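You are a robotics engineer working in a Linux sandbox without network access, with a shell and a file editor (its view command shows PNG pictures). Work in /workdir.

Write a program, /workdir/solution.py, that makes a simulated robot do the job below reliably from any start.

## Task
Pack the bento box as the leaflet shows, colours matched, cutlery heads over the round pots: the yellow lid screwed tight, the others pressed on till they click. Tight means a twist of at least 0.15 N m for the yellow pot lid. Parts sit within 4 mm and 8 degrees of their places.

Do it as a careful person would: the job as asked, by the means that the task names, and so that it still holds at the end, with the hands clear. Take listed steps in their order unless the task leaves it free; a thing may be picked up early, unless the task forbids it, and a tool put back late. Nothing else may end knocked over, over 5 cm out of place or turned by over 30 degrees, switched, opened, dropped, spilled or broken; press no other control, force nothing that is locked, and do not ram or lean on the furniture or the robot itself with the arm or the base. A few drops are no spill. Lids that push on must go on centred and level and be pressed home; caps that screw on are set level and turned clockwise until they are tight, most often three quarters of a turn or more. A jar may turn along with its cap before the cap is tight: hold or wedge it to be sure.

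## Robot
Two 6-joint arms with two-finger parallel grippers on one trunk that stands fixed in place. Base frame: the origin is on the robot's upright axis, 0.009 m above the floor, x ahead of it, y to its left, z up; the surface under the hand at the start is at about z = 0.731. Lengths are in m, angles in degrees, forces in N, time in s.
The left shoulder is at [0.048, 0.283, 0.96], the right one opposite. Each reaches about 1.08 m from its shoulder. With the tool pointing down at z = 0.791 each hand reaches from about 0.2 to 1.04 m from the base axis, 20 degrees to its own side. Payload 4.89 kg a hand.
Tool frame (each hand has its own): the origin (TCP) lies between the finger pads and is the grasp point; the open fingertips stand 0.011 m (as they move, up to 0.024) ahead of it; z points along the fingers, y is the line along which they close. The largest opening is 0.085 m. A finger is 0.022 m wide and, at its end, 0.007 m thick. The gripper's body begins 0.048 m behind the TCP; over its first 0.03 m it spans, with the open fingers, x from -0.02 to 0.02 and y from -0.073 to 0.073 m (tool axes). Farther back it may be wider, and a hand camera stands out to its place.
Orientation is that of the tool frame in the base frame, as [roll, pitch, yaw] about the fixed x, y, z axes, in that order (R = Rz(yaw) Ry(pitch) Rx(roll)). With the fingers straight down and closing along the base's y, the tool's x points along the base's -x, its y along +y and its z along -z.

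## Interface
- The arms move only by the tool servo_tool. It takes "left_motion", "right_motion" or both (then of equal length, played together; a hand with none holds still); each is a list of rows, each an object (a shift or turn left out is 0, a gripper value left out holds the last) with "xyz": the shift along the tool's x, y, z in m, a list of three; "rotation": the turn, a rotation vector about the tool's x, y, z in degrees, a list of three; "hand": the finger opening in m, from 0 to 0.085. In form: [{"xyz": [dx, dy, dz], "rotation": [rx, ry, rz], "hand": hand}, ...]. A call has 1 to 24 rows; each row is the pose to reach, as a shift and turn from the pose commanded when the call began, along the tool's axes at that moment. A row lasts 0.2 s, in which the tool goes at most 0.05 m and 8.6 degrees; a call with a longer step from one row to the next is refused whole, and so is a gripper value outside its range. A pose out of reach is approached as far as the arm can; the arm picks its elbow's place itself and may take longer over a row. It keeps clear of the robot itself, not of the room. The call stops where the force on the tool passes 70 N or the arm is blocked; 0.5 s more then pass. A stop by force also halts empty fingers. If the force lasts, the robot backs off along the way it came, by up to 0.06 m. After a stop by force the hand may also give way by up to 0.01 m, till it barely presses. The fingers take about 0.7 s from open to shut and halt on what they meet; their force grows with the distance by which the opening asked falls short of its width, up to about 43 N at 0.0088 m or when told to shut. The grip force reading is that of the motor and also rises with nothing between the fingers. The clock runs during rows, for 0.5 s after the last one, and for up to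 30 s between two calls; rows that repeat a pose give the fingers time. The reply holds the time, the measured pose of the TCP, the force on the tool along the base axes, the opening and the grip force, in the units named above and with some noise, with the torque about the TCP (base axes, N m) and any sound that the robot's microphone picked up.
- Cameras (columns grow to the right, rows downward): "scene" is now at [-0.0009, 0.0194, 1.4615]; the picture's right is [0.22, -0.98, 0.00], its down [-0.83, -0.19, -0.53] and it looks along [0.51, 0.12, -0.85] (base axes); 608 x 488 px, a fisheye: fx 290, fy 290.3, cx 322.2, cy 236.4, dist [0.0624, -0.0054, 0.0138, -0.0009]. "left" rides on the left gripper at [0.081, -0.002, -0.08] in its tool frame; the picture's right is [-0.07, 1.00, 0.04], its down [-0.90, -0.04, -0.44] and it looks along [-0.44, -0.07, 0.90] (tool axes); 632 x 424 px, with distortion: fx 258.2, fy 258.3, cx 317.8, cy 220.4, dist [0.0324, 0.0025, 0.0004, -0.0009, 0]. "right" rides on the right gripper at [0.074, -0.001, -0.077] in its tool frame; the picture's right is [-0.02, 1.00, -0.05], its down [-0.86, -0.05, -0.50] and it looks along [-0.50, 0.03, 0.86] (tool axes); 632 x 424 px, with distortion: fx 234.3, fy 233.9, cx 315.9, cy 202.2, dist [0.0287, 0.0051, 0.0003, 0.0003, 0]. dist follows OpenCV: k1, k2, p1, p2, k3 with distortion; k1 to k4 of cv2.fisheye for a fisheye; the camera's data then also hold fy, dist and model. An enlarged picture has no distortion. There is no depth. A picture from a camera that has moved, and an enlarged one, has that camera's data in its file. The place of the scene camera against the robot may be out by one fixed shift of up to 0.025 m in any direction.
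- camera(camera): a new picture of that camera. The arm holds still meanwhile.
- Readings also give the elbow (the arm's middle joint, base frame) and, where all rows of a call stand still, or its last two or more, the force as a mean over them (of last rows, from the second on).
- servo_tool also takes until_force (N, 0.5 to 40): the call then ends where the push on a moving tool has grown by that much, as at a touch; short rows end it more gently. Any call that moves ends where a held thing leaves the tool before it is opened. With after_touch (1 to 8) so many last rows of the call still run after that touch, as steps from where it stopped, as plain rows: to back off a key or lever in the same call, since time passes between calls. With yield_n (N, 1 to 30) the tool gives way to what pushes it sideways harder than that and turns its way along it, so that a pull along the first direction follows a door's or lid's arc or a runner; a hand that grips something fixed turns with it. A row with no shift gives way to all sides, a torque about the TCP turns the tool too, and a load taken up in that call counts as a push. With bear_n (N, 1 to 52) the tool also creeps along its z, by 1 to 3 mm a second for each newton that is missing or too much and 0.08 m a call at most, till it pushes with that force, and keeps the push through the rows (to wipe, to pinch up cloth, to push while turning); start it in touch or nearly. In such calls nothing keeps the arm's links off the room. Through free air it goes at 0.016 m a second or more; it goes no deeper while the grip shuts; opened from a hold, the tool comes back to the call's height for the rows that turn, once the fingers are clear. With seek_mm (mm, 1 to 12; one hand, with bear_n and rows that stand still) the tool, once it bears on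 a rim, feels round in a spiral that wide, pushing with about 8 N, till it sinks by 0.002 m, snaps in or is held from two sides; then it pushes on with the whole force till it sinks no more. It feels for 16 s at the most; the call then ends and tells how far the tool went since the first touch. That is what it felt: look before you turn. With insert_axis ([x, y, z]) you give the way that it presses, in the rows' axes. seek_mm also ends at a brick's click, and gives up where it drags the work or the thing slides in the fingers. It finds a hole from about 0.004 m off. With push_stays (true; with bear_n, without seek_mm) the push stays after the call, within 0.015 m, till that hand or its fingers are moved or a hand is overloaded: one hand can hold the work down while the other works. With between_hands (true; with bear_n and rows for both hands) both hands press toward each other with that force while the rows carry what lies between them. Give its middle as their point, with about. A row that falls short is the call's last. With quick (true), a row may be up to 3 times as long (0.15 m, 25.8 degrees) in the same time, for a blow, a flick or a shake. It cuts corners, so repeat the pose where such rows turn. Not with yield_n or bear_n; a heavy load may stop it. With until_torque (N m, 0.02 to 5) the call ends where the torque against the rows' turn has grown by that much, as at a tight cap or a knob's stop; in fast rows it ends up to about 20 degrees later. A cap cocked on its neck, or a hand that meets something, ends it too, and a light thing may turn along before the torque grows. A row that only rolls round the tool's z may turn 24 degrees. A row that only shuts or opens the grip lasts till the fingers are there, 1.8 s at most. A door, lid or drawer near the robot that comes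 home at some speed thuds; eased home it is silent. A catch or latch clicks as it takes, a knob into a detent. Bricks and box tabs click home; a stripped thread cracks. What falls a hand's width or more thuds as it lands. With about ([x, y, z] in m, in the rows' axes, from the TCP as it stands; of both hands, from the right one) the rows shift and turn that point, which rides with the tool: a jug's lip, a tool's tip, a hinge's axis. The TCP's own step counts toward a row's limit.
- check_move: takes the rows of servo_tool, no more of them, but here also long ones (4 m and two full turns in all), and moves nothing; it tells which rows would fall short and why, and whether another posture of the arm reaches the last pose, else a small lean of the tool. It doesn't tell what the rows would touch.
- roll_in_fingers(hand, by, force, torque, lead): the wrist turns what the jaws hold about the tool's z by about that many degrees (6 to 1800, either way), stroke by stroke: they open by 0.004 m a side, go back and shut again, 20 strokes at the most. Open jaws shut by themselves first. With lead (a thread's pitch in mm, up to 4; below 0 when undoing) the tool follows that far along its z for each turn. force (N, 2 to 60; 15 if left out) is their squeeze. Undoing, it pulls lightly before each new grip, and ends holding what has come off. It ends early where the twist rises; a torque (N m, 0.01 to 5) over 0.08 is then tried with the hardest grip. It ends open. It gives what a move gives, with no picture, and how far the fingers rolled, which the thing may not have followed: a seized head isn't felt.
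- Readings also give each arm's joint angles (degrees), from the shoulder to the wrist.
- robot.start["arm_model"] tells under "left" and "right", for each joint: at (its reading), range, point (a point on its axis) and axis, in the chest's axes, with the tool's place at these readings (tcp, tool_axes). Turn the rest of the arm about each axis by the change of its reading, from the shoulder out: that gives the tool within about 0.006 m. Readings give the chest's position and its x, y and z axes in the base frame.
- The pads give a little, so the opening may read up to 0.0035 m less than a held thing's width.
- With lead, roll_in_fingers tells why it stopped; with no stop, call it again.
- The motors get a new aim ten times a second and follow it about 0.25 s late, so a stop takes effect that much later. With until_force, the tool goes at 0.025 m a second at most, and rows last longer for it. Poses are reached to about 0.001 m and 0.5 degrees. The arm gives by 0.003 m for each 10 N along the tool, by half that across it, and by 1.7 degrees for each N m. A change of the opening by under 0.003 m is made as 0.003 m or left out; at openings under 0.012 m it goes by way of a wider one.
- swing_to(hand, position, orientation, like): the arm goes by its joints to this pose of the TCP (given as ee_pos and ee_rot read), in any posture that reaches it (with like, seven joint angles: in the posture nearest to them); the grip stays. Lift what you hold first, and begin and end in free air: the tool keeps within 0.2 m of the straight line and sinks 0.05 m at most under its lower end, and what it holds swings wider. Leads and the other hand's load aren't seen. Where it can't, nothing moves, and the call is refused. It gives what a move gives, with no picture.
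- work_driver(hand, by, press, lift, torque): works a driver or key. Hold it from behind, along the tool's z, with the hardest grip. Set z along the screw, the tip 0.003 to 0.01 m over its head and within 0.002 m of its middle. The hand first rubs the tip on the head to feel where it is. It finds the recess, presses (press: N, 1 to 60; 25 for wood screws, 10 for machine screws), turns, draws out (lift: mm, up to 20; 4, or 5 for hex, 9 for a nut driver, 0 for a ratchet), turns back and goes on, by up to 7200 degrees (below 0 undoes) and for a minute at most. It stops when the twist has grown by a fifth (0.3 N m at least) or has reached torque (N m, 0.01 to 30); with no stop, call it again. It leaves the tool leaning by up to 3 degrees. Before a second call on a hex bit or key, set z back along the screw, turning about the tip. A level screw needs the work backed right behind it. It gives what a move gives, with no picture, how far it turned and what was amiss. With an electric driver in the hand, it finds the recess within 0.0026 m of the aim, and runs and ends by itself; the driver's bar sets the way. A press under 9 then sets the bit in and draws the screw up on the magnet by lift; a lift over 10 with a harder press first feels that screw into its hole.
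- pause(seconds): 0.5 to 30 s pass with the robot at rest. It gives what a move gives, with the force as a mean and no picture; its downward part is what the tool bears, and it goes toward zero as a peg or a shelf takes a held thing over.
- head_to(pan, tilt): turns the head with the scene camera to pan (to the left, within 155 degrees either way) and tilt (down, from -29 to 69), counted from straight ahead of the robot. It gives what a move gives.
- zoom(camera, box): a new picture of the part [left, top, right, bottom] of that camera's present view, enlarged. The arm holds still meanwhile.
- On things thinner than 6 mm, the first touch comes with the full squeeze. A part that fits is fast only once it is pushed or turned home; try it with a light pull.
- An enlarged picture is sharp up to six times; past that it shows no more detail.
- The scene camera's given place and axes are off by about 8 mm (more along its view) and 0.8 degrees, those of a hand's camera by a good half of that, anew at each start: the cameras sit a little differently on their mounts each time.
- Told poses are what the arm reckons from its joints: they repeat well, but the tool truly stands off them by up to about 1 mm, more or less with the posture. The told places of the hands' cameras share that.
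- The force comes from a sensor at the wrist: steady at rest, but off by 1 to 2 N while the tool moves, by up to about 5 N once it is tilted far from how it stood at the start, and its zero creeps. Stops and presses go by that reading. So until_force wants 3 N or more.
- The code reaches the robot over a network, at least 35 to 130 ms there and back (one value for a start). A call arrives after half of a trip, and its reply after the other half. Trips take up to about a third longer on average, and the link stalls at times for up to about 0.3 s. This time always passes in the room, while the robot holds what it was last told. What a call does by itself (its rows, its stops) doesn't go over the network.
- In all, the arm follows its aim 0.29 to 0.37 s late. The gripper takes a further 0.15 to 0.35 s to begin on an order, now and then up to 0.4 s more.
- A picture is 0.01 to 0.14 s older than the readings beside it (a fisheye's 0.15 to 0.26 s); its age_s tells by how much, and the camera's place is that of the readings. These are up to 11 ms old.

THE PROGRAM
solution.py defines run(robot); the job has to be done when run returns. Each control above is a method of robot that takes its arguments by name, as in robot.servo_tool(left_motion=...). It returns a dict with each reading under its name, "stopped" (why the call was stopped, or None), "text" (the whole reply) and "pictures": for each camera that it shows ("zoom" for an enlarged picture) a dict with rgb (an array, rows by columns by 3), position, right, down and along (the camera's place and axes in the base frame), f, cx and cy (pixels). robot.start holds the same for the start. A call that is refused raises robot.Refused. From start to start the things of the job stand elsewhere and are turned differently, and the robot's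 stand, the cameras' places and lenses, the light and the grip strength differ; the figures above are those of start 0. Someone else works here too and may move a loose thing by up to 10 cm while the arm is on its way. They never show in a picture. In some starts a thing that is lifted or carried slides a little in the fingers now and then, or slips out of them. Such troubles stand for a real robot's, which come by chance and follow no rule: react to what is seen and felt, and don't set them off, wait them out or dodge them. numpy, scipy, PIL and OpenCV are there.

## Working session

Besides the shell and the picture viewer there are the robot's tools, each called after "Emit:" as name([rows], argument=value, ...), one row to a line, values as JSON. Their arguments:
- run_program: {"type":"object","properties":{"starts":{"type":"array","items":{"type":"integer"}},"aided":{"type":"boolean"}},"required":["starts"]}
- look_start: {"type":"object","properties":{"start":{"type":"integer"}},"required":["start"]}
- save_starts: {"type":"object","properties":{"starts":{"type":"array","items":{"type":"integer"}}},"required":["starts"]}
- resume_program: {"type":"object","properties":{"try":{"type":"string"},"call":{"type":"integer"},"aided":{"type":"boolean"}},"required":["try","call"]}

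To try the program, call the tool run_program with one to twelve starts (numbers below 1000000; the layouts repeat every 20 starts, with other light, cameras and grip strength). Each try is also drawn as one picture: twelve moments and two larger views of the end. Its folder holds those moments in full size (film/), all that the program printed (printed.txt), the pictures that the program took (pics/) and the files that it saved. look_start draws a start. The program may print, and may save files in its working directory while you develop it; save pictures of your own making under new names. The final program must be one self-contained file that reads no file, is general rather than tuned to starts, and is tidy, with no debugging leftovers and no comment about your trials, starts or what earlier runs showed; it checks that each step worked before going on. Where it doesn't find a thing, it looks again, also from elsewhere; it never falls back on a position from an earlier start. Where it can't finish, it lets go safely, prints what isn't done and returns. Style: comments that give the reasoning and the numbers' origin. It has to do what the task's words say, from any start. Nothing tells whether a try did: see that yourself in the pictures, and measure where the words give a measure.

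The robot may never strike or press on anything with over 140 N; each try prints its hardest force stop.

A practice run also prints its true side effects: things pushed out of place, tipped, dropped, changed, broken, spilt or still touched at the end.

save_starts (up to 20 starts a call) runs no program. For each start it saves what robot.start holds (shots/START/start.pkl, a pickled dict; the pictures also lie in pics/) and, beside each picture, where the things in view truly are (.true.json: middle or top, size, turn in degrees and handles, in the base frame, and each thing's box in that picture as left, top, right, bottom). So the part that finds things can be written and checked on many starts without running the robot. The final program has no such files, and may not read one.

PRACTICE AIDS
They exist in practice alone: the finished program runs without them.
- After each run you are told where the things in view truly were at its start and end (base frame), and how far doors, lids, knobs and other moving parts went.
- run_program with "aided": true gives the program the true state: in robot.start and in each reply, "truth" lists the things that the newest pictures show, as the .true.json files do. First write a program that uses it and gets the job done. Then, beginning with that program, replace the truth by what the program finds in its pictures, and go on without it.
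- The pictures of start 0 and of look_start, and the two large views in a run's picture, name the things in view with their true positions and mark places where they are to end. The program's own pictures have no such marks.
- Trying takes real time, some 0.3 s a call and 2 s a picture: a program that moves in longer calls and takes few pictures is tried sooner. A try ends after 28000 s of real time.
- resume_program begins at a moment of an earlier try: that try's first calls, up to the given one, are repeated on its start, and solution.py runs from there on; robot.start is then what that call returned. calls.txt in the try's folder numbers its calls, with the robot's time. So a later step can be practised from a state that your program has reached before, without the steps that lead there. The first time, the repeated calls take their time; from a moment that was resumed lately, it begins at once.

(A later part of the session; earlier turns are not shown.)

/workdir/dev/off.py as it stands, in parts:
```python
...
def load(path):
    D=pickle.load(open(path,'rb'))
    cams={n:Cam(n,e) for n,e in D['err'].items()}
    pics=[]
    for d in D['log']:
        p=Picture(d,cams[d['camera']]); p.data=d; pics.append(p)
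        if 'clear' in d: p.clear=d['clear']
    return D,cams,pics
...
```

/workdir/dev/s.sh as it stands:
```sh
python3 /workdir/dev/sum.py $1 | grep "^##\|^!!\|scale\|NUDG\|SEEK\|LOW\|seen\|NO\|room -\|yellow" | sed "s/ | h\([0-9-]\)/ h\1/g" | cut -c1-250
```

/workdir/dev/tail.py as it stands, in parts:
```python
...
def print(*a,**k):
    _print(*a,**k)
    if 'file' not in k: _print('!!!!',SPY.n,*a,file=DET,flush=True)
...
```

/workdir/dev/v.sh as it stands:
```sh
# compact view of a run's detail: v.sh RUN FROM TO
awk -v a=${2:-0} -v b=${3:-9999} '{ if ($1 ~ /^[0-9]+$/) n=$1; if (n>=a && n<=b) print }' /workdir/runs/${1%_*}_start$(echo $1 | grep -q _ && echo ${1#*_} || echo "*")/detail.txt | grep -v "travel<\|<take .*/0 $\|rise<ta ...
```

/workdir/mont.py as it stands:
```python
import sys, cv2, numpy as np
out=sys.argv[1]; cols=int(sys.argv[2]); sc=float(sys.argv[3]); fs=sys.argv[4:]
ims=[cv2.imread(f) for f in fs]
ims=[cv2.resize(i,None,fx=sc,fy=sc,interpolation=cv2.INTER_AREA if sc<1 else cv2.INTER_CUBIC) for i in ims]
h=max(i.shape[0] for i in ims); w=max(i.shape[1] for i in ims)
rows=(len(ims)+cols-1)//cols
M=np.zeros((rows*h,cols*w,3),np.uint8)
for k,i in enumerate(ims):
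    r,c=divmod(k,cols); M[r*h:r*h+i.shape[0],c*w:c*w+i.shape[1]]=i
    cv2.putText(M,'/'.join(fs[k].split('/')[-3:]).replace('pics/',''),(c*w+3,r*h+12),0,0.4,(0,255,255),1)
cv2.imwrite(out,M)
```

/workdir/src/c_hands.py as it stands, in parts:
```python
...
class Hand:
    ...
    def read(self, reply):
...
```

View /tmp/m.png

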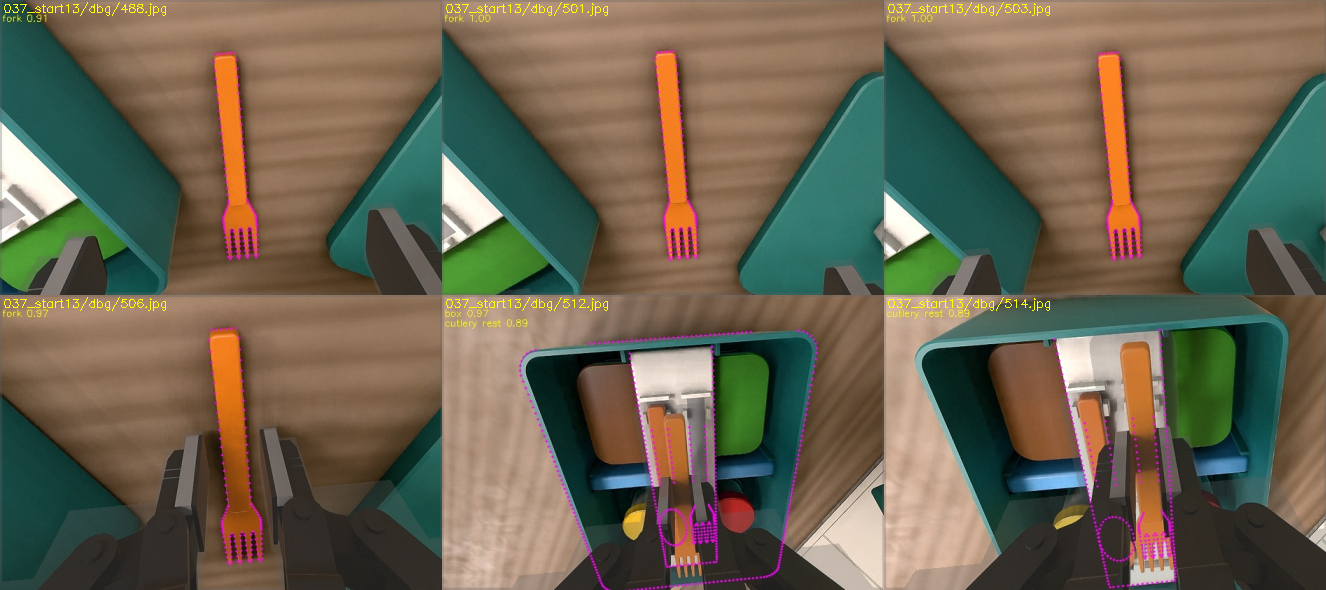

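Emit:
run_program(starts=[15,16,17,18,19])

```text
start 15: the program ran to its end; ended at 1237 s after 711 calls; force stops 0; side effects: none; picture: runs/038_start15/film.png
truly, at the start (base frame, m): bento box middle [0.645, 0.052, 0.772], turned 83.0 degrees; ice pack middle [0.413, 0.005, 0.757], turned 128.0 degrees; divider middle [0.398, -0.168, 0.762], turned -86.0 degrees; divider middle [0.361, -0.171, 0.762], turned -86.0 degrees; lettuce tub middle [0.558, -0.218, 0.754], turned 81.0 degrees; mince tub middle [0.513, -0.323, 0.754], turned 19.0 degrees; salsa pot middle [0.634, -0.113, 0.754], turned -5.0 degrees; dressing pot middle [0.521, -0.113, 0.754], turned -144.0 degrees; travel fork middle [0.396, 0.225, 0.739], turned -86.0 degrees; travel spoon middle [0.492, 0.502, 0.739], turned 10.0 degrees; cutlery rest middle [0.504, 0.336, 0.741], turned -102.0 degrees; green tub lid middle [0.684, -0.399, 0.74], turned 75.0 degrees; brown tub lid middle [0.322, -0.37, 0.74], turned -54.0 degrees; red pot lid middle [0.711, -0.241, 0.74], turned -42.0 degrees; yellow pot lid middle [0.501, -0.422, 0.74], turned -98.0 degrees; bento lid middle [0.681, 0.332, 0.753], turned -100.0 degrees
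truly, at the end (base frame, m): bento box middle [0.648, 0.05, 0.772], turned 83.0 degrees; ice pack middle [0.648, 0.051, 0.761], turned 83.0 degrees; divider middle [0.656, 0.111, 0.761], turned 82.0 degrees; divider middle [0.641, -0.01, 0.761], turned 83.0 degrees; lettuce tub middle [0.596, -0.005, 0.758], turned 83.0 degrees; mince tub middle [0.685, -0.017, 0.758], turned 83.0 degrees; salsa pot middle [0.612, 0.116, 0.758], turned -72.0 degrees; dressing pot middle [0.701, 0.106, 0.758], turned -153.0 degrees; travel fork middle [0.633, 0.053, 0.797], turned 83.0 degrees; travel spoon middle [0.662, 0.051, 0.797], turned 83.0 degrees; cutlery rest middle [0.648, 0.05, 0.791], turned 83.0 degrees; green tub lid middle [0.596, -0.005, 0.776], turned 83.0 degrees; red pot lid middle [0.612, 0.116, 0.776], turned -49.0 degrees; bento lid middle [0.648, 0.05, 0.82], turned -97.0 degrees; divider rack middle [0.38, -0.17, 0.743], turned 94.0 degrees
the fork does not go in; trying again
left: [] calls 711 cpu 64

start 16: the program ran to its end; ended at 969 s after 542 calls; force stops 0; side effects: none; picture: runs/038_start16/film.png
truly, at the start (base frame, m): bento box middle [0.516, 0.04, 0.768], turned 79.0 degrees; ice pack middle [0.667, -0.011, 0.754], turned -172.0 degrees; divider middle [0.641, -0.17, 0.759], turned 97.0 degrees; divider middle [0.678, -0.165, 0.759], turned 97.0 degrees; lettuce tub middle [0.388, -0.131, 0.751], turned -82.0 degrees; mince tub middle [0.846, -0.26, 0.751], turned -160.0 degrees; salsa pot middle [0.556, -0.26, 0.751], turned -98.0 degrees; dressing pot middle [0.454, -0.427, 0.751], turned 109.0 degrees; travel fork middle [0.389, 0.484, 0.736], turned -70.0 degrees; travel spoon middle [0.396,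 0.198, 0.736], turned -84.0 degrees; cutlery rest middle [0.486, 0.314, 0.738], turned -95.0 degrees; green tub lid middle [0.484, -0.185, 0.737], turned -103.0 degrees; brown tub lid middle [0.674, -0.33, 0.737], turned -47.0 degrees; red pot lid middle [0.507, -0.354, 0.737], turned -93.0 degrees; yellow pot lid middle [0.58, -0.177, 0.737], turned -151.0 degrees; bento lid middle [0.663, 0.387, 0.75], turned -94.0 degrees
truly, at the end (base frame, m): bento box middle [0.517, 0.04, 0.768], turned 79.0 degrees; ice pack middle [0.518, 0.04, 0.758], turned -101.0 degrees; divider middle [0.53, 0.099, 0.758], turned -100.0 degrees; divider middle [0.505, -0.019, 0.758], turned -102.0 degrees; mince tub middle [0.548, -0.028, 0.755], turned -101.0 degrees; cutlery rest middle [0.517, 0.039, 0.787], turned 79.0 degrees; green tub lid middle [0.462, -0.01, 0.772], turned -101.0 degrees; yellow pot lid middle [0.572, 0.09, 0.772], turned -42.0 degrees; bento lid middle [0.517, 0.04, 0.815], turned -101.0 degrees
left: [] calls 542 cpu 61

start 17: the program ran to its end; ended at 979 s after 561 calls; force stops 0; side effects: none; picture: runs/038_start17/film.png
truly, at the start (base frame, m): bento box middle [0.604, -0.027, 0.784], turned -8.0 degrees; ice pack middle [0.39, -0.081, 0.77], turned -143.0 degrees; divider middle [0.638, -0.278, 0.775], turned 122.0 degrees; divider middle [0.67, -0.259, 0.775], turned 122.0 degrees; lettuce tub middle [0.517, -0.269, 0.767], turned -78.0 degrees; mince tub middle [0.326, -0.298, 0.767], turned -48.0 degrees; salsa pot middle [0.483, -0.44, 0.767], turned 44.0 degrees; dressing pot middle [0.361, -0.424, 0.767], turned -156.0 degrees; travel fork middle [0.375, 0.35, 0.752], turned 78.0 degrees; travel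 spoon middle [0.33, 0.104, 0.752], turned -89.0 degrees; cutlery rest middle [0.461, 0.242, 0.754], turned -98.0 degrees; green tub lid middle [0.568, -0.393, 0.753], turned -85.0 degrees; brown tub lid middle [0.41, -0.268, 0.753], turned -65.0 degrees; red pot lid middle [0.559, -0.578, 0.753], turned -57.0 degrees; yellow pot lid middle [0.766, -0.399, 0.753], turned -86.0 degrees; bento lid middle [0.658, 0.295, 0.766], turned 163.0 degrees
truly, at the end (base frame, m): bento box middle [0.605, -0.027, 0.784], turned -8.0 degrees; divider middle [0.546, -0.019, 0.774], turned 172.0 degrees; cutlery rest middle [0.605, -0.027, 0.803], turned -8.0 degrees; bento lid middle [0.605, -0.027, 0.831], turned 172.0 degrees; divider rack middle [0.654, -0.269, 0.756], turned -58.0 degrees
the ice pack is no longer where it was seen; trying again
left: [] calls 561 cpu 133

start 18: the program ran to its end; ended at 1006 s after 585 calls; force stops 0; side effects: none; picture: runs/038_start18/film.png
truly, at the start (base frame, m): bento box middle [0.584, 0.051, 0.776], turned -3.0 degrees; ice pack middle [0.299, 0.088, 0.762], turned 175.0 degrees; divider middle [0.369, -0.16, 0.762], turned 88.0 degrees; divider middle [0.425, -0.145, 0.767], turned 89.0 degrees; lettuce tub middle [0.477, -0.071, 0.759], turned -16.0 degrees; mince tub middle [0.537, -0.16, 0.759], turned -61.0 degrees; salsa pot middle [0.505, -0.339, 0.759], turned 162.0 degrees; dressing pot middle [0.495, -0.26, 0.759], turned -136.0 degrees; travel fork middle [0.318, 0.411, 0.745], turned 99.0 degrees; travel spoon middle [0.343, 0.185, 0.745], turned 98.0 degrees; cutlery rest middle [0.418, 0.112, 0.747], turned 96.0 degrees; green tub lid middle [0.694, -0.116, 0.746], turned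 -150.0 degrees; brown tub lid middle [0.409, -0.263, 0.746], turned -154.0 degrees; red pot lid middle [0.691, -0.347, 0.746], turned 36.0 degrees; yellow pot lid middle [0.33, -0.119, 0.746], turned -92.0 degrees; bento lid middle [0.576, 0.387, 0.758], turned 61.0 degrees
truly, at the end (base frame, m): bento box middle [0.586, 0.051, 0.776], turned -3.0 degrees; lettuce tub middle [0.531, 0.095, 0.763], turned -3.0 degrees; mince tub middle [0.527, 0.012, 0.763], turned -3.0 degrees; cutlery rest middle [0.587, 0.05, 0.794], turned -3.0 degrees; green tub lid middle [0.531, 0.095, 0.779], turned 178.0 degrees; bento lid middle [0.586, 0.051, 0.82], turned -3.0 degrees; divider rack middle [0.408, -0.145, 0.749], turned -91.0 degrees
left: [] calls 585 cpu 57

start 19: the program ran to its end; ended at 1079 s after 565 calls; force stops 0; side effects: none; picture: runs/038_start19/film.png
truly, at the start (base frame, m): bento box middle [0.533, -0.032, 0.774], turned -116.0 degrees; ice pack middle [0.37, -0.041, 0.76], turned 7.0 degrees; divider middle [0.601, -0.225, 0.765], turned 105.0 degrees; divider middle [0.641, -0.227, 0.765], turned 105.0 degrees; lettuce tub middle [0.671, -0.099, 0.757], turned -119.0 degrees; mince tub middle [0.384, -0.485, 0.757], turned 168.0 degrees; salsa pot middle [0.43, -0.588, 0.757], turned 99.0 degrees; dressing pot middle [0.833, -0.335, 0.757], turned -148.0 degrees; travel fork middle [0.351, 0.167, 0.742], turned -57.0 degrees; travel spoon middle [0.328, 0.404, 0.742], turned 95.0 degrees; cutlery rest middle [0.408, 0.275, 0.745], turned -85.0 degrees; green tub lid middle [0.444, -0.356, 0.743], turned -140.0 degrees; brown tub lid middle [0.389, -0.223, 0.743], turned 94.0 degrees; red pot lid middle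 [0.67, -0.335, 0.743], turned -152.0 degrees; yellow pot lid middle [0.665, -0.444, 0.743], turned -54.0 degrees; bento lid middle [0.62, 0.329, 0.756], turned 111.0 degrees
truly, at the end (base frame, m): bento box middle [0.537, -0.031, 0.774], turned -117.0 degrees; ice pack middle [0.538, -0.032, 0.764], turned 63.0 degrees; divider middle [0.564, 0.022, 0.764], turned -116.0 degrees; divider middle [0.512, -0.084, 0.764], turned -118.0 degrees; lettuce tub middle [0.603, 0.002, 0.761], turned -117.0 degrees; dressing pot middle [0.472, -0.065, 0.761], turned 99.0 degrees; travel fork middle [0.55, -0.038, 0.799], turned -117.0 degrees; travel spoon middle [0.526, -0.025, 0.799], turned -117.0 degrees; cutlery rest middle [0.538, -0.031, 0.793], turned -117.0 degrees; green tub lid middle [0.603, 0.002, 0.778], turned -117.0 degrees; brown tub lid middle [0.525, 0.041, 0.778], turned -117.0 degrees; red pot lid middle [0.549, -0.104, 0.778], turned -179.0 degrees; yellow pot lid middle [0.472, -0.065, 0.778], turned 143.0 degrees; bento lid middle [0.537, -0.031, 0.821], turned -117.0 degrees; divider rack middle [0.623, -0.232, 0.747], turned -75.0 degrees
the salsa pot is no longer where it was seen; trying again
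left: [] calls 565 cpu 87
```

```bash
cd /workdir; sh dev/s.sh 038; grep "==== state" runs/038_start15/detail.txt | tail -5
```

```text
## 038_start15
scale 1.0421 table 0.7335  15
   56 ice pack room 53.4 | held 0.70/0.80 | [-0.3 -0.1 1.0] | LOW 78 fit find_box box 0.67 | LOW 82 fit find_box box 0.69 | insp 0.82 0.2 0.1
   89 divider room 15.4 | held 0.94/0.94 | [-0.1 -0.5 -0.4] | LOW 106 fit box_is_there box 0.67 | insp 0.75 -1.0 -0.7
   119 divider room 29.6 | held 0.60/1.00 seen [-0.2 0.4 4.3] tilt 0.4 | NUDGES 2 [-0.4 -1.3 0.5] | insp 1.00 0.7 -1.1
   151 dressing pot room 8.4 | held 0.77/0.80 seen [-0.9 0.3 1.5] tilt 0.4 | [0.1 -0.4 1.6] | LOW 165 fit box_is_there box 0.00 | held 0.81/0.81 | [-0.1 -0.1 1.6] | LOW 178 fit find_box box 0.68 | LOW 182 fit find_box box 0.69 | insp 1.00 0.1 0.5
   214 salsa pot room 5.8 | held 0.79/0.79 | [-0.2 0.5 0.9] | LOW 228 fit box_is_there box 0.52 | insp 1.00 -0.5 0.4
   270 red lid room 57.8 | held 0.94/0.97 | [0.1 0.0 -1.3] h1.6 | snap['30'] | LOW 299 fit find_box box 0.69 | LOW 303 fit find_box box 0.69 | insp 1.00 -0.3 0.2
   309 yellow lid room 122.3 | held 1.00/1.00 | [-0.4 0.5 -5.0] h4.6 h3.7 h2.0 h0.9 h0.6 | T0.24ok | LOW 368 fit find_box box 0.68 | LOW 372 fit find_box box 0.69 | insp 1.00 -2.0 -0.8
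   528 fork room 94.2 | held 0.72/0.80 | NUDGES 4 False off [-1.1 -0.1 -4.7] | held 0.62/0.77 seen [0.4 -0.1 -1.8] tilt 1.5 | NUDGES 10 False off [-2.5 0.5 -7.9] | held 0.60/0.80 | SEEK | NUDGES 10 False off [-2.2 -0.2 -5.9] | NUDGES 10 False off [-3
!!!! 641 the fork does not go in; trying again
   647 fork room 93.8 | held 0.80/0.86 | NUDGES 3 [1.8 -0.1 -2.5] | insp 0.82 -1.4 -0.4
   681 box lid room 128.3 | held 0.15/0.57 seen [-1.4 0.2 5.0] tilt 0.2 | NUDGES 1 [0.2 1.0 -2.9] h3.4 | snap['30'] | insp 0.93 -2.4 0.4
!!!! 711 left: [] calls 711 cpu 64
## 038_start16
scale 1.0223 table 0.7308  15
   56 ice pack room 11.2 | held 0.86/0.87 | [-0.2 0.0 0.3] | LOW 72 fit box_is_there box 0.00 | held 0.86/0.87 | [0.0 -0.1 0.2] | insp 0.88 -0.4 0.1
   258 yellow lid room 14.2 | held 1.00/1.00 | [0.4 -0.3 -5.1] h4.9 h3.6 h2.6 h1.3 h0.3 | T0.24ok | insp 1.00 -0.8 -0.4
!!!! 542 left: [] calls 542 cpu 61
## 038_start17
scale 1.0241 table 0.7469  15
   56 ice pack room 28.4 | LOW 59 fit take ice pack 0.00
!!!! 59 the ice pack is no longer where it was seen; trying again
   125 divider room 29.0 | held 1.00/1.00 | NUDGES 4 False off [-0.5 -1.1 -43.1] | held 1.00/1.00 | [0.0 0.6 0.0] | insp 1.00 -0.3 0.0
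   193 salsa pot room 69.5 | held 0.77/0.77 | [0.4 -0.2 -0.2] | LOW 207 fit box_is_there box 0.56 | insp 1.00 -0.1 0.3
   306 yellow lid room 32.7 | held 1.00/1.00 | [0.3 -0.3 -5.6] h5.4 h4.1 h2.9 h1.8 h0.6 h0.4 | T0.24ok | insp 1.00 0.0 -0.7
!!!! 561 left: [] calls 561 cpu 133
## 038_start18
scale 0.9681 table 0.7404  15
   277 yellow lid room 16.2 | held 1.00/1.00 | [-0.5 -0.3 -3.4] h3.6 h2.2 h1.3 h0.2 | T0.24ok | insp 1.00 0.7 -0.8
   407 cutlery rest room -5.4 | held 0.91/0.91 | [0.1 0.1 -1.0] | insp 0.97 1.4 -0.2
   484 fork room 47.9 | held 0.82/0.96 | NUDGES 4 False off [-1.8 0.6 -3.2] | held 0.95/0.95 | NUDGES 10 False off [-2.4 -0.1 -3.4] | held 0.83/0.92 | [0.4 0.1 -1.2] | insp 0.96 0.7 0.2
!!!! 585 left: [] calls 585 cpu 57
## 038_start19
scale 1.0088 table 0.7376  15
   112 divider room 28.6 | held 1.00/1.00 | NUDGES 1 [-0.5 -0.9 -0.5] | insp 0.84 1.6 0.7
   141 salsa pot room 29.8 | LOW 144 fit take salsa pot 0.12
!!!! 144 the salsa pot is no longer where it was seen; trying again
   150 mince tub room 67.3 | held 0.98/0.98 | [0.5 0.1 0.0] | LOW 164 fit box_is_there box 0.50 | insp 1.00 0.3 -0.3
   292 yellow lid room 93.7 | held 1.00/1.00 | [0.2 0.0 -3.2] h3.7 h2.4 h1.6 h0.2 h0.2 | T0.24ok | insp 1.00 0.6 0.9
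!!!! 565 left: [] calls 565 cpu 87
==== state 468 left [['cutlery rest']] cpu 59
==== state 496 left [['spoon', 'fork']] cpu 60
==== state 523 left [['fork']] cpu 61
==== state 677 left [['box lid']] cpu 64
==== state 710 left [] cpu 64
```

View /workdir/runs/038_start15/film.png

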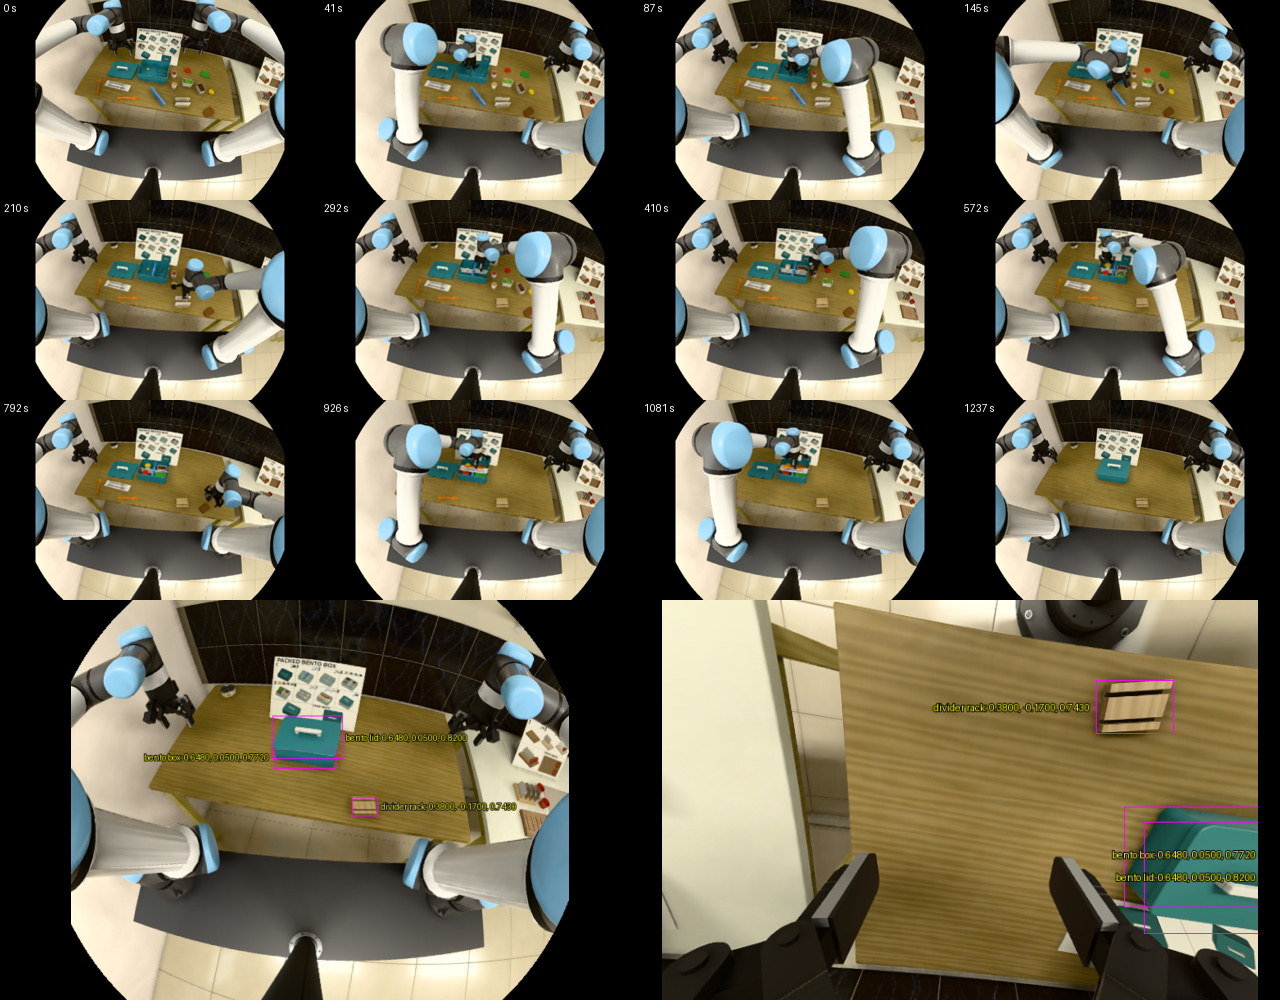

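```bash
cd /workdir; W=135 sh dev/v.sh 038_15 490 575 | grep -v "fit held\|move<lower\|withdraw\|search"; W=135 sh dev/v.sh 038_15 645 677 | grep -v "fit held\|move<lower\|withdraw\|search"; python3 mont.py /tmp/m.png 3 0.75 $(ls runs/038_start15/dbg/*.jpg | awk -F/ '{n=$4+0; if ((n>=520 && n<=541 && (n<524 || n>535)) || (n>=655 && n<=678)) print}')
```

```text
 494 fit find_box box 0.77 d [0.2 0.6 0.5] [0.0 0.0 -0.0] at [647.3 53.0 734.0] 83.0
495 l move<inspect 2 p [644.4 29.2 883.3] [179.9 0.0 -97.2] F [-0.3 0.4 1.1] T [-0.07 -0.09 0.01] w 85.3/0 
 496 fit inspect cutlery rest 0.93 d [1.4 0.4 0.0] [0.0 0.0 -0.1] at [647.1 54.4 783.0] 82.9
==== state 496 left [['spoon', 'fork']] cpu 60
== approach spoon [491.2 502.5 733.5] 10.4 merit 8.6 room 88.6
 503 fit take spoon 0.89 d [0.5 0.1 0.0] [0.0 0.0 0.0] at [491.7 502.6 733.5] 10.4
 500 fit take spoon 0.97 d [-0.8 -0.1 0.6] [0.0 0.0 -0.0] at [490.9 502.4 734.1] 10.4
505 l fingers<grips<take 2 p [469.1 498.7 760.7] [-180.0 0.0 -169.9] F [-1.0 0.5 0.6] T [-0.06 -0.16 0.01] w 12.5/33 
506 l move<rise<lift 5 p [469.0 498.7 780.3] [-180.0 0.0 -169.9] F [-0.2 1.1 0.0] T [-0.15 -0.06 -0.01] w 12.5/34 
507 l move<lift 7 p [468.5 498.5 846.5] [-180.0 0.0 -169.9] F [-0.3 0.5 -0.2] T [-0.06 -0.07 -0.01] w 12.5/34 
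 509 fit find_box box 1.00 d [0.0 -0.2 0.5] [0.0 0.0 0.0] at [647.6 53.0 734.0] 83.0
510 l move<sight<set_in 2 p [654.6 -4.3 845.6] [-179.7 -0.1 -97.1] F [-0.8 1.0 0.2] T [-0.15 -0.12 0.00] w 12.5/34 
 509 fit remeasure cutlery rest 0.90 d [-0.0 0.2 0.0] [0.0 0.0 0.0] at [647.1 54.4 783.0] 82.9
== held spoon seen [0.4 -0.0 -0.8] tilt 0.3
513 l move<set_in 3 p [659.2 31.3 845.1] [-179.8 0.0 -97.0] F [-0.7 -0.3 0.5] T [0.06 -0.14 0.01] w 12.5/34 
514 l feel<lower<set_in 5 p [658.8 31.4 828.5] [-179.8 0.0 -97.0] F [-0.9 1.0 1.5] T [-0.13 -0.15 0.00] w 12.5/34 
515 l feel<lower<set_in 11 p [658.9 31.3 819.2] [-179.8 0.1 -97.1] F [-0.9 0.5 1.7] T [-0.04 -0.21 0.01] w 12.5/33 stopped in row 9 (
== lower spoon True off [-0.3 0.1 -2.2] [0.2 -0.1 0.1]
516 l fingers<let_go 2 p [658.9 31.2 819.2] [-179.8 0.0 -97.1] F [-1.0 0.6 1.2] T [-0.07 -0.18 0.01] w 15.5/0 
 521 fit find_box box 0.76 d [-0.2 0.0 0.5] [0.0 0.0 -0.0] at [647.5 52.8 734.0] 83.0
522 l move<inspect 3 p [663.1 63.1 882.6] [179.9 -0.1 -97.1] F [-1.1 -0.1 0.5] T [0.03 -0.20 0.00] w 85.3/0 
 523 fit inspect spoon 0.77 d [2.3 -0.0 0.0] [0.0 0.0 -0.1] at [661.9 55.4 790.6] 82.8
 521 fit remeasure cutlery rest 0.97 d [0.5 -0.2 0.0] [0.0 0.0 0.0] at [647.3 54.7 783.0] 83.0
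==== state 523 left [['fork']] cpu 61
== approach fork [396.0 224.4 733.5] -86.4 merit 8.1 room 94.2
 531 fit take fork 0.89 d [0.3 -0.2 0.0] [0.0 0.0 -0.0] at [395.8 224.0 733.5] -86.4
 528 fit take fork 0.92 d [-0.4 0.1 0.4] [0.0 0.0 0.0] at [395.9 224.5 733.9] -86.4
533 l fingers<grips<take 2 p [394.4 247.3 761.0] [-179.9 0.0 93.3] F [-0.5 1.1 1.2] T [-0.15 -0.10 0.01] w 12.5/33 
534 l move<rise<lift 5 p [394.1 247.4 780.3] [-179.9 0.0 93.3] F [-0.8 1.3 -0.6] T [-0.18 -0.14 -0.01] w 12.5/34 
535 l move<lift 7 p [394.0 247.4 846.6] [-179.9 0.0 93.3] F [-0.8 0.9 -0.2] T [-0.10 -0.18 -0.01] w 12.5/33 
 538 fit find_box box 1.00 d [0.2 -0.1 0.5] [0.0 0.0 0.0] at [647.6 52.9 734.1] 83.0
539 l move<sight<set_in 2 p [626.1 -0.8 845.7] [-179.9 0.2 -96.8] F [-0.5 0.8 0.9] T [-0.09 -0.09 0.00] w 12.5/34 
 538 fit remeasure cutlery rest 0.98 d [0.0 0.2 0.0] [0.0 0.0 0.0] at [647.2 54.9 783.0] 83.0
== held fork seen [0.9 0.6 -1.1] tilt 0.5
542 l move<set_in 3 p [630.4 35.6 845.5] [-179.8 -0.3 -96.8] F [-0.1 0.4 0.4] T [-0.06 -0.07 0.00] w 12.5/34 
543 l feel<lower<set_in 5 p [631.0 35.5 828.5] [-179.8 -0.3 -96.8] F [-0.4 0.7 1.5] T [-0.09 -0.09 0.00] w 12.5/34 
544 l feel<lower<set_in 11 p [630.8 35.3 821.2] [179.9 0.2 -97.1] F [-0.2 0.1 2.8] T [0.13 -0.04 0.02] w 12.5/34 stopped in row 8 (
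546 l feel<lower<set_in 9 p [629.6 35.2 824.6] [-180.0 -0.5 -97.1] F [-0.4 0.8 0.5] T [-0.11 -0.11 0.00] w 12.5/34 stopped in row 3 (
548 l feel<lower<set_in 11 p [631.9 34.7 826.4] [-180.0 -0.6 -97.1] F [-0.4 0.7 0.9] T [-0.09 -0.10 0.01] w 12.5/34 stopped in row 5 (
550 l feel<lower<set_in 13 p [630.8 34.4 821.9] [-180.0 -0.2 -97.1] F [-0.3 0.6 3.5] T [0.08 -0.11 0.01] w 12.5/34 stopped in row 9 (
552 l feel<lower<set_in 10 p [630.9 36.3 821.8] [-179.9 -0.2 -97.0] F [-0.4 0.6 2.8] T [0.06 -0.09 0.01] w 12.5/34 stopped in row 6 (
== lower fork False off [-1.1 -0.1 -4.7] [0.1 -0.1 0.0]
553 l move<set_in 5 p [630.8 35.3 845.0] [-179.9 -0.5 -97.0] F [-0.3 0.7 -0.2] T [-0.09 -0.08 -0.01] w 12.5/33 
 555 fit find_box box 1.00 d [-0.2 -0.0 0.6] [0.0 0.0 -0.0] at [647.6 52.8 734.1] 83.0
556 l move<sight<set_in 2 p [626.5 -0.1 845.8] [-179.9 -0.5 -97.1] F [0.3 1.5 0.4] T [-0.20 0.01 -0.01] w 12.5/34 
 555 fit remeasure cutlery rest 0.96 d [0.0 -0.1 0.0] [0.0 0.0 -0.1] at [647.4 54.7 783.0] 82.9
== held fork seen [0.4 -0.1 -1.8] tilt 1.5
559 l move<set_in 3 p [631.0 36.1 844.4] [179.9 -2.3 -97.1] F [-0.5 0.7 0.6] T [-0.07 -0.13 0.00] w 12.5/33 
560 l feel<lower<set_in 5 p [630.8 36.2 827.5] [179.9 -2.3 -97.1] F [-0.9 1.3 1.1] T [-0.17 -0.19 0.02] w 12.5/33 
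561 l feel<lower<set_in 11 p [630.8 36.0 821.5] [-180.0 -1.7 -97.0] F [-0.5 1.0 3.1] T [0.04 -0.12 0.00] w 12.5/34 stopped in row 7 (
563 l feel<lower<set_in 10 p [629.8 35.7 824.1] [-179.9 -2.0 -97.0] F [-1.1 1.7 1.9] T [-0.22 -0.18 0.02] w 12.5/34 stopped in row 4 (
565 l feel<lower<set_in 12 p [631.9 35.9 826.3] [-179.8 -2.4 -97.1] F [-0.9 1.2 1.2] T [-0.18 -0.19 -0.01] w 12.5/34 stopped in row 5 (
567 l feel<lower<set_in 13 p [630.9 34.8 819.9] [-179.9 -2.5 -97.2] F [-0.8 1.2 2.1] T [-0.23 -0.16 0.02] w 12.5/34 stopped in row 10 
569 l feel<lower<set_in 9 p [630.6 37.5 821.4] [-180.0 -1.6 -97.2] F [-0.2 0.5 1.4] T [0.06 -0.07 0.01] w 12.5/34 stopped in row 5 (
571 l feel<lower<set_in 10 p [629.6 34.3 823.8] [-180.0 -1.8 -97.2] F [-0.6 0.7 0.8] T [-0.09 -0.11 0.01] w 12.5/34 stopped in row 3 (
573 l feel<lower<set_in 12 p [631.6 37.4 821.2] [180.0 -1.6 -97.2] F [-0.9 1.3 2.4] T [-0.04 -0.16 0.01] w 12.5/34 stopped in row 8 (
575 l feel<lower<set_in 10 p [631.9 34.6 823.9] [-180.0 -2.1 -97.2] F [-0.5 1.6 -0.2] T [-0.22 -0.09 0.01] w 12.5/33 stopped in row 4 (
== approach fork [396.4 220.7 733.5] -86.7 merit 8.1 room 93.8
 650 fit take fork 0.87 d [0.4 0.3 0.0] [0.0 0.0 0.0] at [396.6 220.3 733.5] -86.6
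 647 fit take fork 0.92 d [-0.5 -0.2 0.5] [0.0 0.0 -0.0] at [396.4 220.8 734.0] -86.6
652 l fingers<grips<take 2 p [394.8 243.4 760.7] [179.9 -0.1 93.1] F [-0.7 1.2 1.9] T [-0.17 -0.15 0.01] w 12.5/34 
653 l move<rise<lift 5 p [395.7 243.5 780.5] [179.9 -0.1 93.1] F [0.2 0.5 0.0] T [-0.05 -0.02 -0.03] w 12.5/34 
654 l move<lift 7 p [395.2 243.4 846.3] [179.9 -0.1 93.1] F [-0.2 0.4 0.4] T [-0.02 -0.08 -0.01] w 12.5/34 
 657 fit find_box box 1.00 d [0.1 -0.5 0.6] [0.0 0.0 -0.2] at [648.4 52.8 734.1] 82.8
658 l move<sight<set_in 2 p [626.7 0.2 845.9] [179.8 -0.1 -97.3] F [0.0 1.4 0.4] T [-0.17 -0.03 0.00] w 12.5/34 
 657 fit remeasure cutlery rest 0.96 d [-0.0 0.6 0.0] [0.0 0.0 0.2] at [647.5 54.9 783.0] 82.8
== held fork seen [-0.2 0.4 -0.2] tilt 0.2
661 l move<set_in 3 p [630.8 34.9 846.0] [179.8 -0.1 -97.3] F [0.0 0.4 -0.2] T [-0.04 -0.08 0.00] w 12.5/34 
662 l feel<lower<set_in 5 p [630.7 34.9 829.0] [179.8 -0.1 -97.3] F [-0.7 1.1 0.7] T [-0.13 -0.13 0.00] w 12.5/35 
663 l feel<lower<set_in 11 p [630.9 34.8 823.7] [180.0 -0.1 -97.3] F [-0.5 0.8 0.3] T [-0.08 -0.09 -0.02] w 12.5/34 stopped in row 7 (
665 l feel<lower<set_in 11 p [629.6 34.4 826.1] [180.0 -0.2 -97.3] F [-0.4 1.1 2.8] T [-0.18 -0.07 -0.01] w 12.5/34 stopped in row 5 (
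667 l feel<lower<set_in 12 p [631.3 34.4 822.6] [-179.9 0.1 -97.2] F [0.3 1.0 1.1] T [-0.12 0.00 -0.01] w 12.5/34 stopped in row 8 (
669 l feel<lower<set_in 10 p [630.5 32.5 820.2] [-179.8 -0.3 -97.3] F [-0.2 0.8 1.8] T [-0.13 -0.06 0.02] w 12.5/34 stopped in row 8 (
== lower fork True off [1.8 -0.1 -2.5] [0.2 0.3 0.1]
670 l fingers<let_go 2 p [630.5 32.5 820.2] [-179.8 -0.3 -97.3] F [0.1 0.8 1.2] T [-0.09 -0.01 0.01] w 15.5/0 
 675 fit find_box box 0.76 d [0.0 -0.0 0.5] [0.0 0.0 0.0] at [648.4 52.9 734.0] 82.8
676 l move<inspect 3 p [634.0 68.4 882.0] [179.9 -0.1 -97.3] F [-0.7 0.5 0.6] T [-0.03 -0.13 0.00] w 85.3/0 
 677 fit inspect fork 0.82 d [-1.4 -0.4 0.0] [0.0 0.0 -0.0] at [633.3 56.0 790.6] 82.8
 675 fit remeasure cutlery rest 0.96 d [-1.3 -0.4 0.0] [0.0 0.0 -0.1] at [647.8 53.6 783.0] 82.7
==== state 677 left [['box lid']] cpu 64
```

View /tmp/m.png

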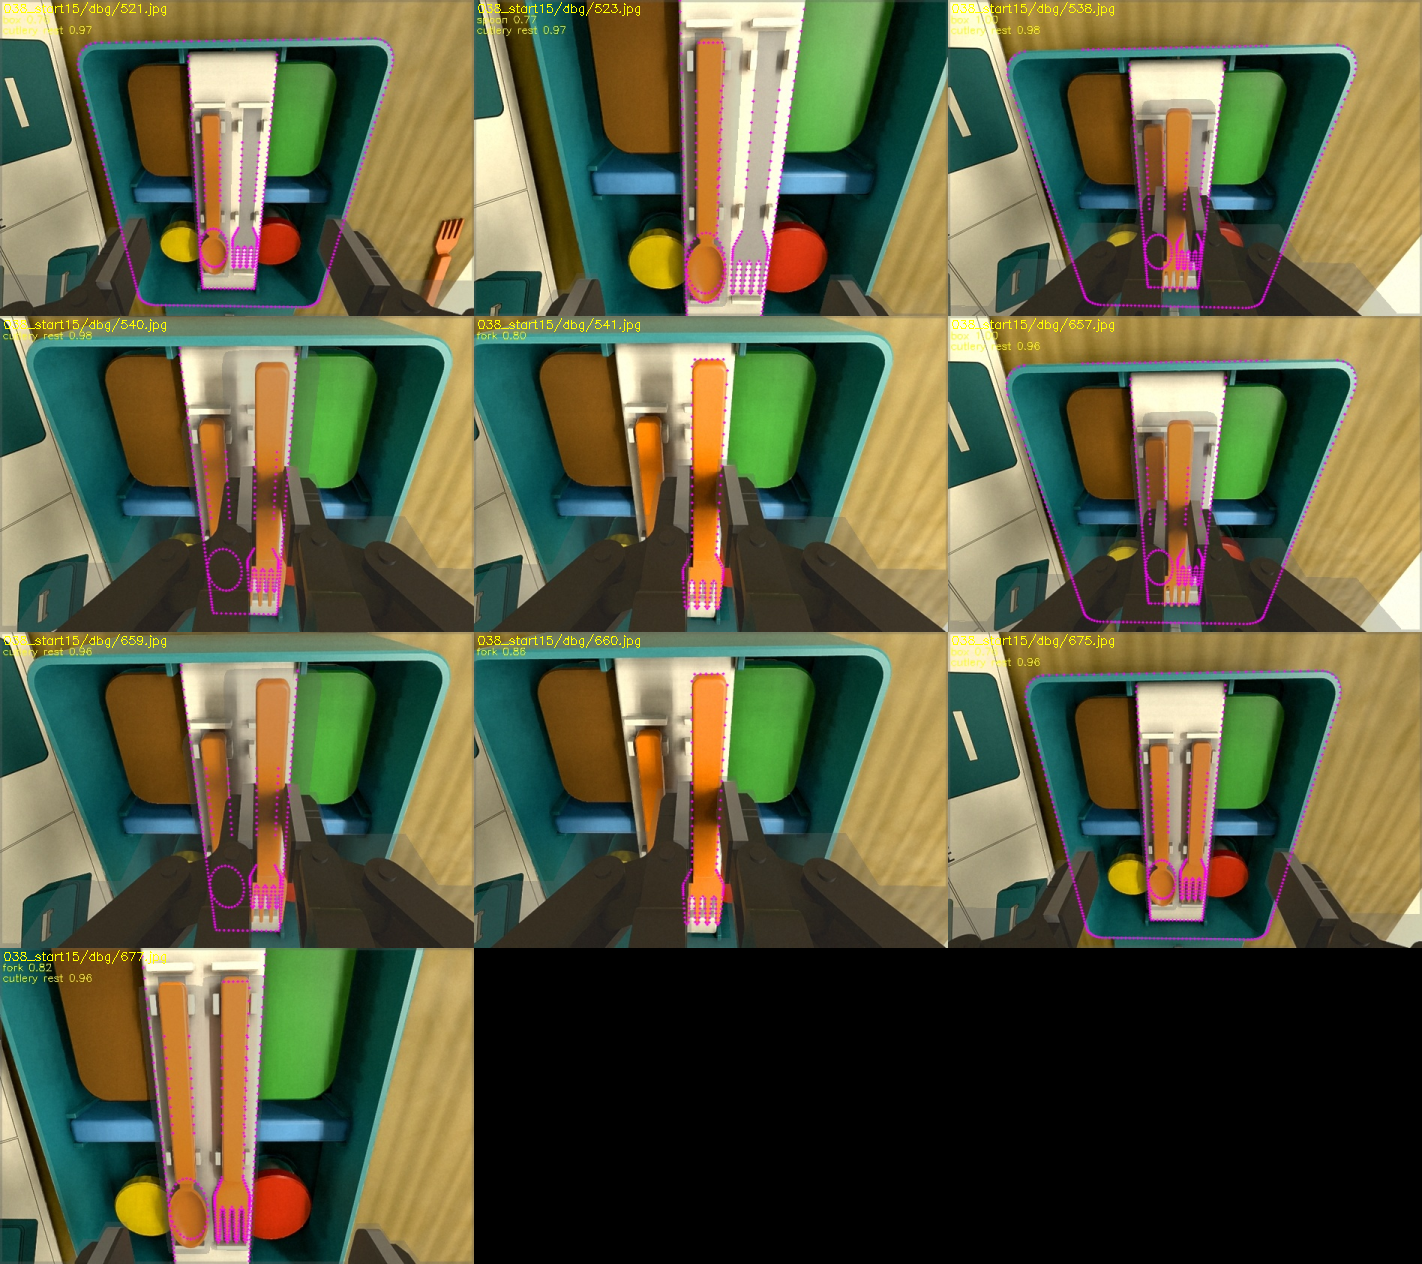

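```bash
cd /workdir; cat > dev/cut.py <<'EOF'
import glob,re,sys,numpy as np
for d in sorted(sum((glob.glob('/workdir/runs/%s_start*/detail.txt'%a) for a in sys.argv[1:]),[])):
    L=open(d).read().split('\n'); out=[]
    sc=[l.split()[1] for l in L if l.startswith('scale')]
    for l in L:
        m=re.match(r' +\d+ fit inspect (cutlery rest|spoon|fork) (\S+) d \[(\S+) (\S+)',l)
        if m: out.append('i%s:%s'%(m[1][0],m[3]))
        m=re.match(r' +\d+ fit remeasure cutlery rest (\S+) d \[(\S+) (\S+)',l)
        if m and abs(float(m[2]))>0.05: out.append('r:%s'%m[2])
        m=re.match(r'== held (spoon|fork) seen \[(\S+) \S+ (\S+)\] tilt \S+( true \[(\S+) \S+ (\S+)\])?',l)
        if m: out.append('| %s h%s,%s'%(m[1][0],m[2],m[3])+('(t%s,%s)'%(m[5],m[6]) if m[5] else ''))
        m=re.match(r'== lower (spoon|fork) (\w+) off \[(\S+) (\S+) (\S+)\]',l)
        if m: out.append('%s[%s %s]'%('ok' if m[2]=='True' else 'FAIL',m[3],m[5]))
    if out and sc: print(d[14:].split('/')[0].replace('start',''),sc[0][:5],' '.join(out)[:230])
EOF
python3 dev/cut.py '02[68]' '03[1238]'; python3 - <<'EOF'
import json,glob
for s in (0,1,2):
    T={t['name']:t for f in glob.glob(f'/workdir/shots/{s}/pics/*scene.true.json') for t in (lambda j: j if isinstance(j,list) else j.get('things',j))(json.load(open(f)))}
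    print({k:T[k]['size'] for k in ('bento box','travel fork','travel spoon','cutlery rest') if k in T})
EOF
```

```text
026_21 1.011 ic:-0.0 | f h0.2,0.8(t0.0,0.5) ok[0.1 -0.5] if:0.0 | s h0.6,-0.2(t-0.5,0.1) ok[-0.1 -1.4] is:0.7
026_22 1.054 ic:0.4 | s h0.1,0.6(t-0.0,-0.5) ok[0.2 -0.5] is:-0.4
026_23 1.036 ic:-0.2 | f h0.5,1.1(t0.4,0.5) ok[0.6 -0.1] if:0.4 | s h0.1,-0.6(t-0.3,-0.3) ok[1.6 -1.6] is:1.6
026_25 1.054 ic:-0.2 | s h0.1,-0.0(t-0.2,-0.3) ok[0.1 -1.6] is:-0.0 | f h0.0,0.9(t0.9,-0.5) ok[0.3 -0.5] if:-1.0
026_26 1.040 ic:-1.8 | s h0.2,0.1(t-0.1,-0.5) ok[0.2 -0.8] is:-0.6 | f h-0.3,1.0(t-0.0,-0.8) ok[0.5 -0.4] if:-0.3
026_49 0.925 ic:0.8 | f h0.4,0.1(t0.5,0.2) ok[-0.3 -0.9] if:-0.7 | s h-0.0,0.1(t-1.0,-0.2) ok[0.2 -0.9] is:-0.0
028_40 1.045 ic:-0.3 | s h-0.0,-0.2(t0.1,-0.7) ok[-0.1 -1.8] is:0.1 r:0.1 | f h-2.2,1.3(t0.7,-0.9) ok[-1.7 0.4] if:-1.5 r:-1.1
028_42 1.056 ic:-0.7 | s h-0.2,0.6(t-0.4,0.2) ok[-0.2 -0.8] is:-0.0 r:0.5 | f h-0.5,1.5(t-0.5,0.4) ok[0.0 0.1] if:-1.0
028_43 1.036 ic:-1.4 | f h0.0,-0.3(t-0.5,-0.8) ok[0.3 -1.5] if:0.2 r:1.5 | s h0.1,-0.1(t0.4,0.0) ok[0.4 -1.6] is:1.1 r:-1.3
028_47 1.016 ic:-0.7 | s h0.2,0.4(t-0.2,0.4) ok[-0.1 -0.9] is:-0.7 | f h0.2,0.1(t-0.4,3.4) FAIL[-2.0 -7.6] | f h-0.6,3.1(t-0.6,2.5) ok[-0.1 -1.3] if:1.1 r:0.2
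028_48 1.072 ic:1.4 | f h-0.2,0.0(t0.5,-0.4) ok[1.5 -1.5] if:-1.5 r:-0.5 | s h0.2,0.3(t-0.5,-0.9) ok[0.3 -0.9] is:0.3 r:-0.4
031_102 1.056 ic:-0.7 | s h-0.1,0.1(t-0.1,0.2) ok[0.3 -1.1] is:0.4 r:0.2 | f h0.6,-0.0(t0.1,-0.0) ok[0.2 -1.0] if:0.0 r:-0.7
031_122 1.056 ic:0.1 | s h0.5,0.0(t0.0,-0.7) ok[-0.0 -0.9] is:-0.1 r:-0.3 | f h0.2,0.2(t0.0,0.2) ok[-0.6 -0.8] if:0.1 r:-0.1
031_69 0.924 ic:-0.0 | f h0.1,0.2(t0.1,-0.4) ok[-0.0 -0.8] if:-0.4 r:0.3 | s h-0.2,6.9(t-0.6,2.3) ok[0.3 0.7] is:-0.2
032_103 1.035 ic:-0.2 | f h-0.1,0.2(t-0.7,-0.5) ok[-0.1 -0.8] if:-0.0 r:0.3 | s h0.1,-0.2(t-0.7,-0.5) ok[0.3 -1.7] is:0.6 r:-0.4
032_44 1.014 ic:-1.7 ic:-1.1 | s h0.1,-0.7(t0.0,-0.3) ok[-0.3 -1.8] is:-1.1 r:-0.2 | f h0.3,0.2(t-1.1,-0.8) ok[0.3 -0.9] if:-0.2 r:-1.0
032_60 1.045 ic:-0.8 | s h0.1,1.2(t0.1,0.3) ok[-1.0 0.1] is:1.3 r:0.1 | f h-2.0,1.9(t-0.2,0.1) ok[-1.5 0.3] if:-0.8 r:-0.7
032_67 1.015 ic:-0.6 | s h0.2,0.1(t0.1,-0.4) ok[0.0 -1.2] is:-0.4 r:-0.2 | f h-0.0,0.2(t-0.3,0.1) ok[-0.2 -1.3] if:0.2 r:-0.4
032_85 1.053 ic:0.1 | s h0.4,0.8(t0.2,-0.5) ok[0.1 -0.7] is:-0.2 r:0.1 | f h0.2,1.5(t1.0,0.3) ok[-0.4 0.6] if:-0.5
033_10 1.068 ic:1.9 | f h0.6,0.1 ok[1.7 -2.6] if:-0.2 r:0.8 | s h0.6,-0.3 ok[0.3 -1.6] is:0.7 r:-0.2
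033_11 1.078 ic:0.3
033_12 1.075 ic:-0.0 | s h-0.0,-0.5 ok[-0.4 -1.6] is:1.3 r:-0.2 | f h-0.8,0.1 ok[-0.6 -1.3] if:-1.2 r:-0.4
033_13 0.952 ic:0.6 | s h-0.3,-0.2 ok[-0.2 -0.6] is:1.5 r:-0.1 | f h0.9,0.1 ok[0.3 -1.1] if:1.3 r:0.4
033_14 0.950 ic:2.0 | s h-2.8,1.7 ok[-0.3 0.5] is:-1.8 r:-0.3 | f h0.3,0.8 ok[0.0 -2.2] if:0.5
038_15 1.042 ic:1.4 | s h0.4,-0.8 ok[-0.3 -2.2] is:2.3 r:0.5 | f h0.9,-1.1 FAIL[-1.1 -4.7] | f h0.4,-1.8 FAIL[-2.5 -7.9] | f h0.8,-1.1 FAIL[-2.2 -5.9] FAIL[-3.0 -4.1] | f h-0.2,-0.2 ok[1.8 -2.5] if:-1.4 r:-1.3
038_16 1.022 ic:0.2 | f h1.4,0.9 ok[0.1 -2.4] if:-0.0 r:-0.2 | s h0.3,0.3 ok[0.1 -0.7] is:0.2 r:0.2
038_17 1.024 ic:0.7 | f h-0.0,0.2 ok[0.1 -0.9] if:1.0 r:0.4 | s h0.3,-0.3 ok[-0.3 -1.5] is:2.0 r:-0.5
038_18 0.968 ic:1.4 | s h0.3,-0.5 ok[-0.5 -2.0] is:0.0 r:-0.1 ok[0.2 -0.0] | f h0.3,-0.3 FAIL[-1.8 -3.2] | f h-0.3,-0.3 FAIL[-2.4 -3.4] | f h0.1,0.7 ok[0.4 -1.2] if:0.7 r:0.5
038_19 1.008 ic:-0.4 | f h0.1,-0.7 ok[0.3 -2.0] if:0.1 r:-0.1 ok[-0.2 -0.0] | s h-0.1,0.1 ok[-0.6 -1.0] is:-0.6 r:-0.2
{'bento box': [0.237, 0.181, 0.075], 'travel fork': [0.157, 0.023, 0.009], 'travel spoon': [0.157, 0.026, 0.009], 'cutlery rest': [0.226, 0.056, 0.015]}
{'bento box': [0.229, 0.175, 0.073], 'travel fork': [0.152, 0.022, 0.009], 'travel spoon': [0.152, 0.025, 0.009], 'cutlery rest': [0.218, 0.055, 0.014]}
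{'bento box': [0.24, 0.183, 0.076], 'travel fork': [0.158, 0.023, 0.01], 'travel spoon': [0.158, 0.026, 0.01], 'cutlery rest': [0.228, 0.057, 0.015]}
```

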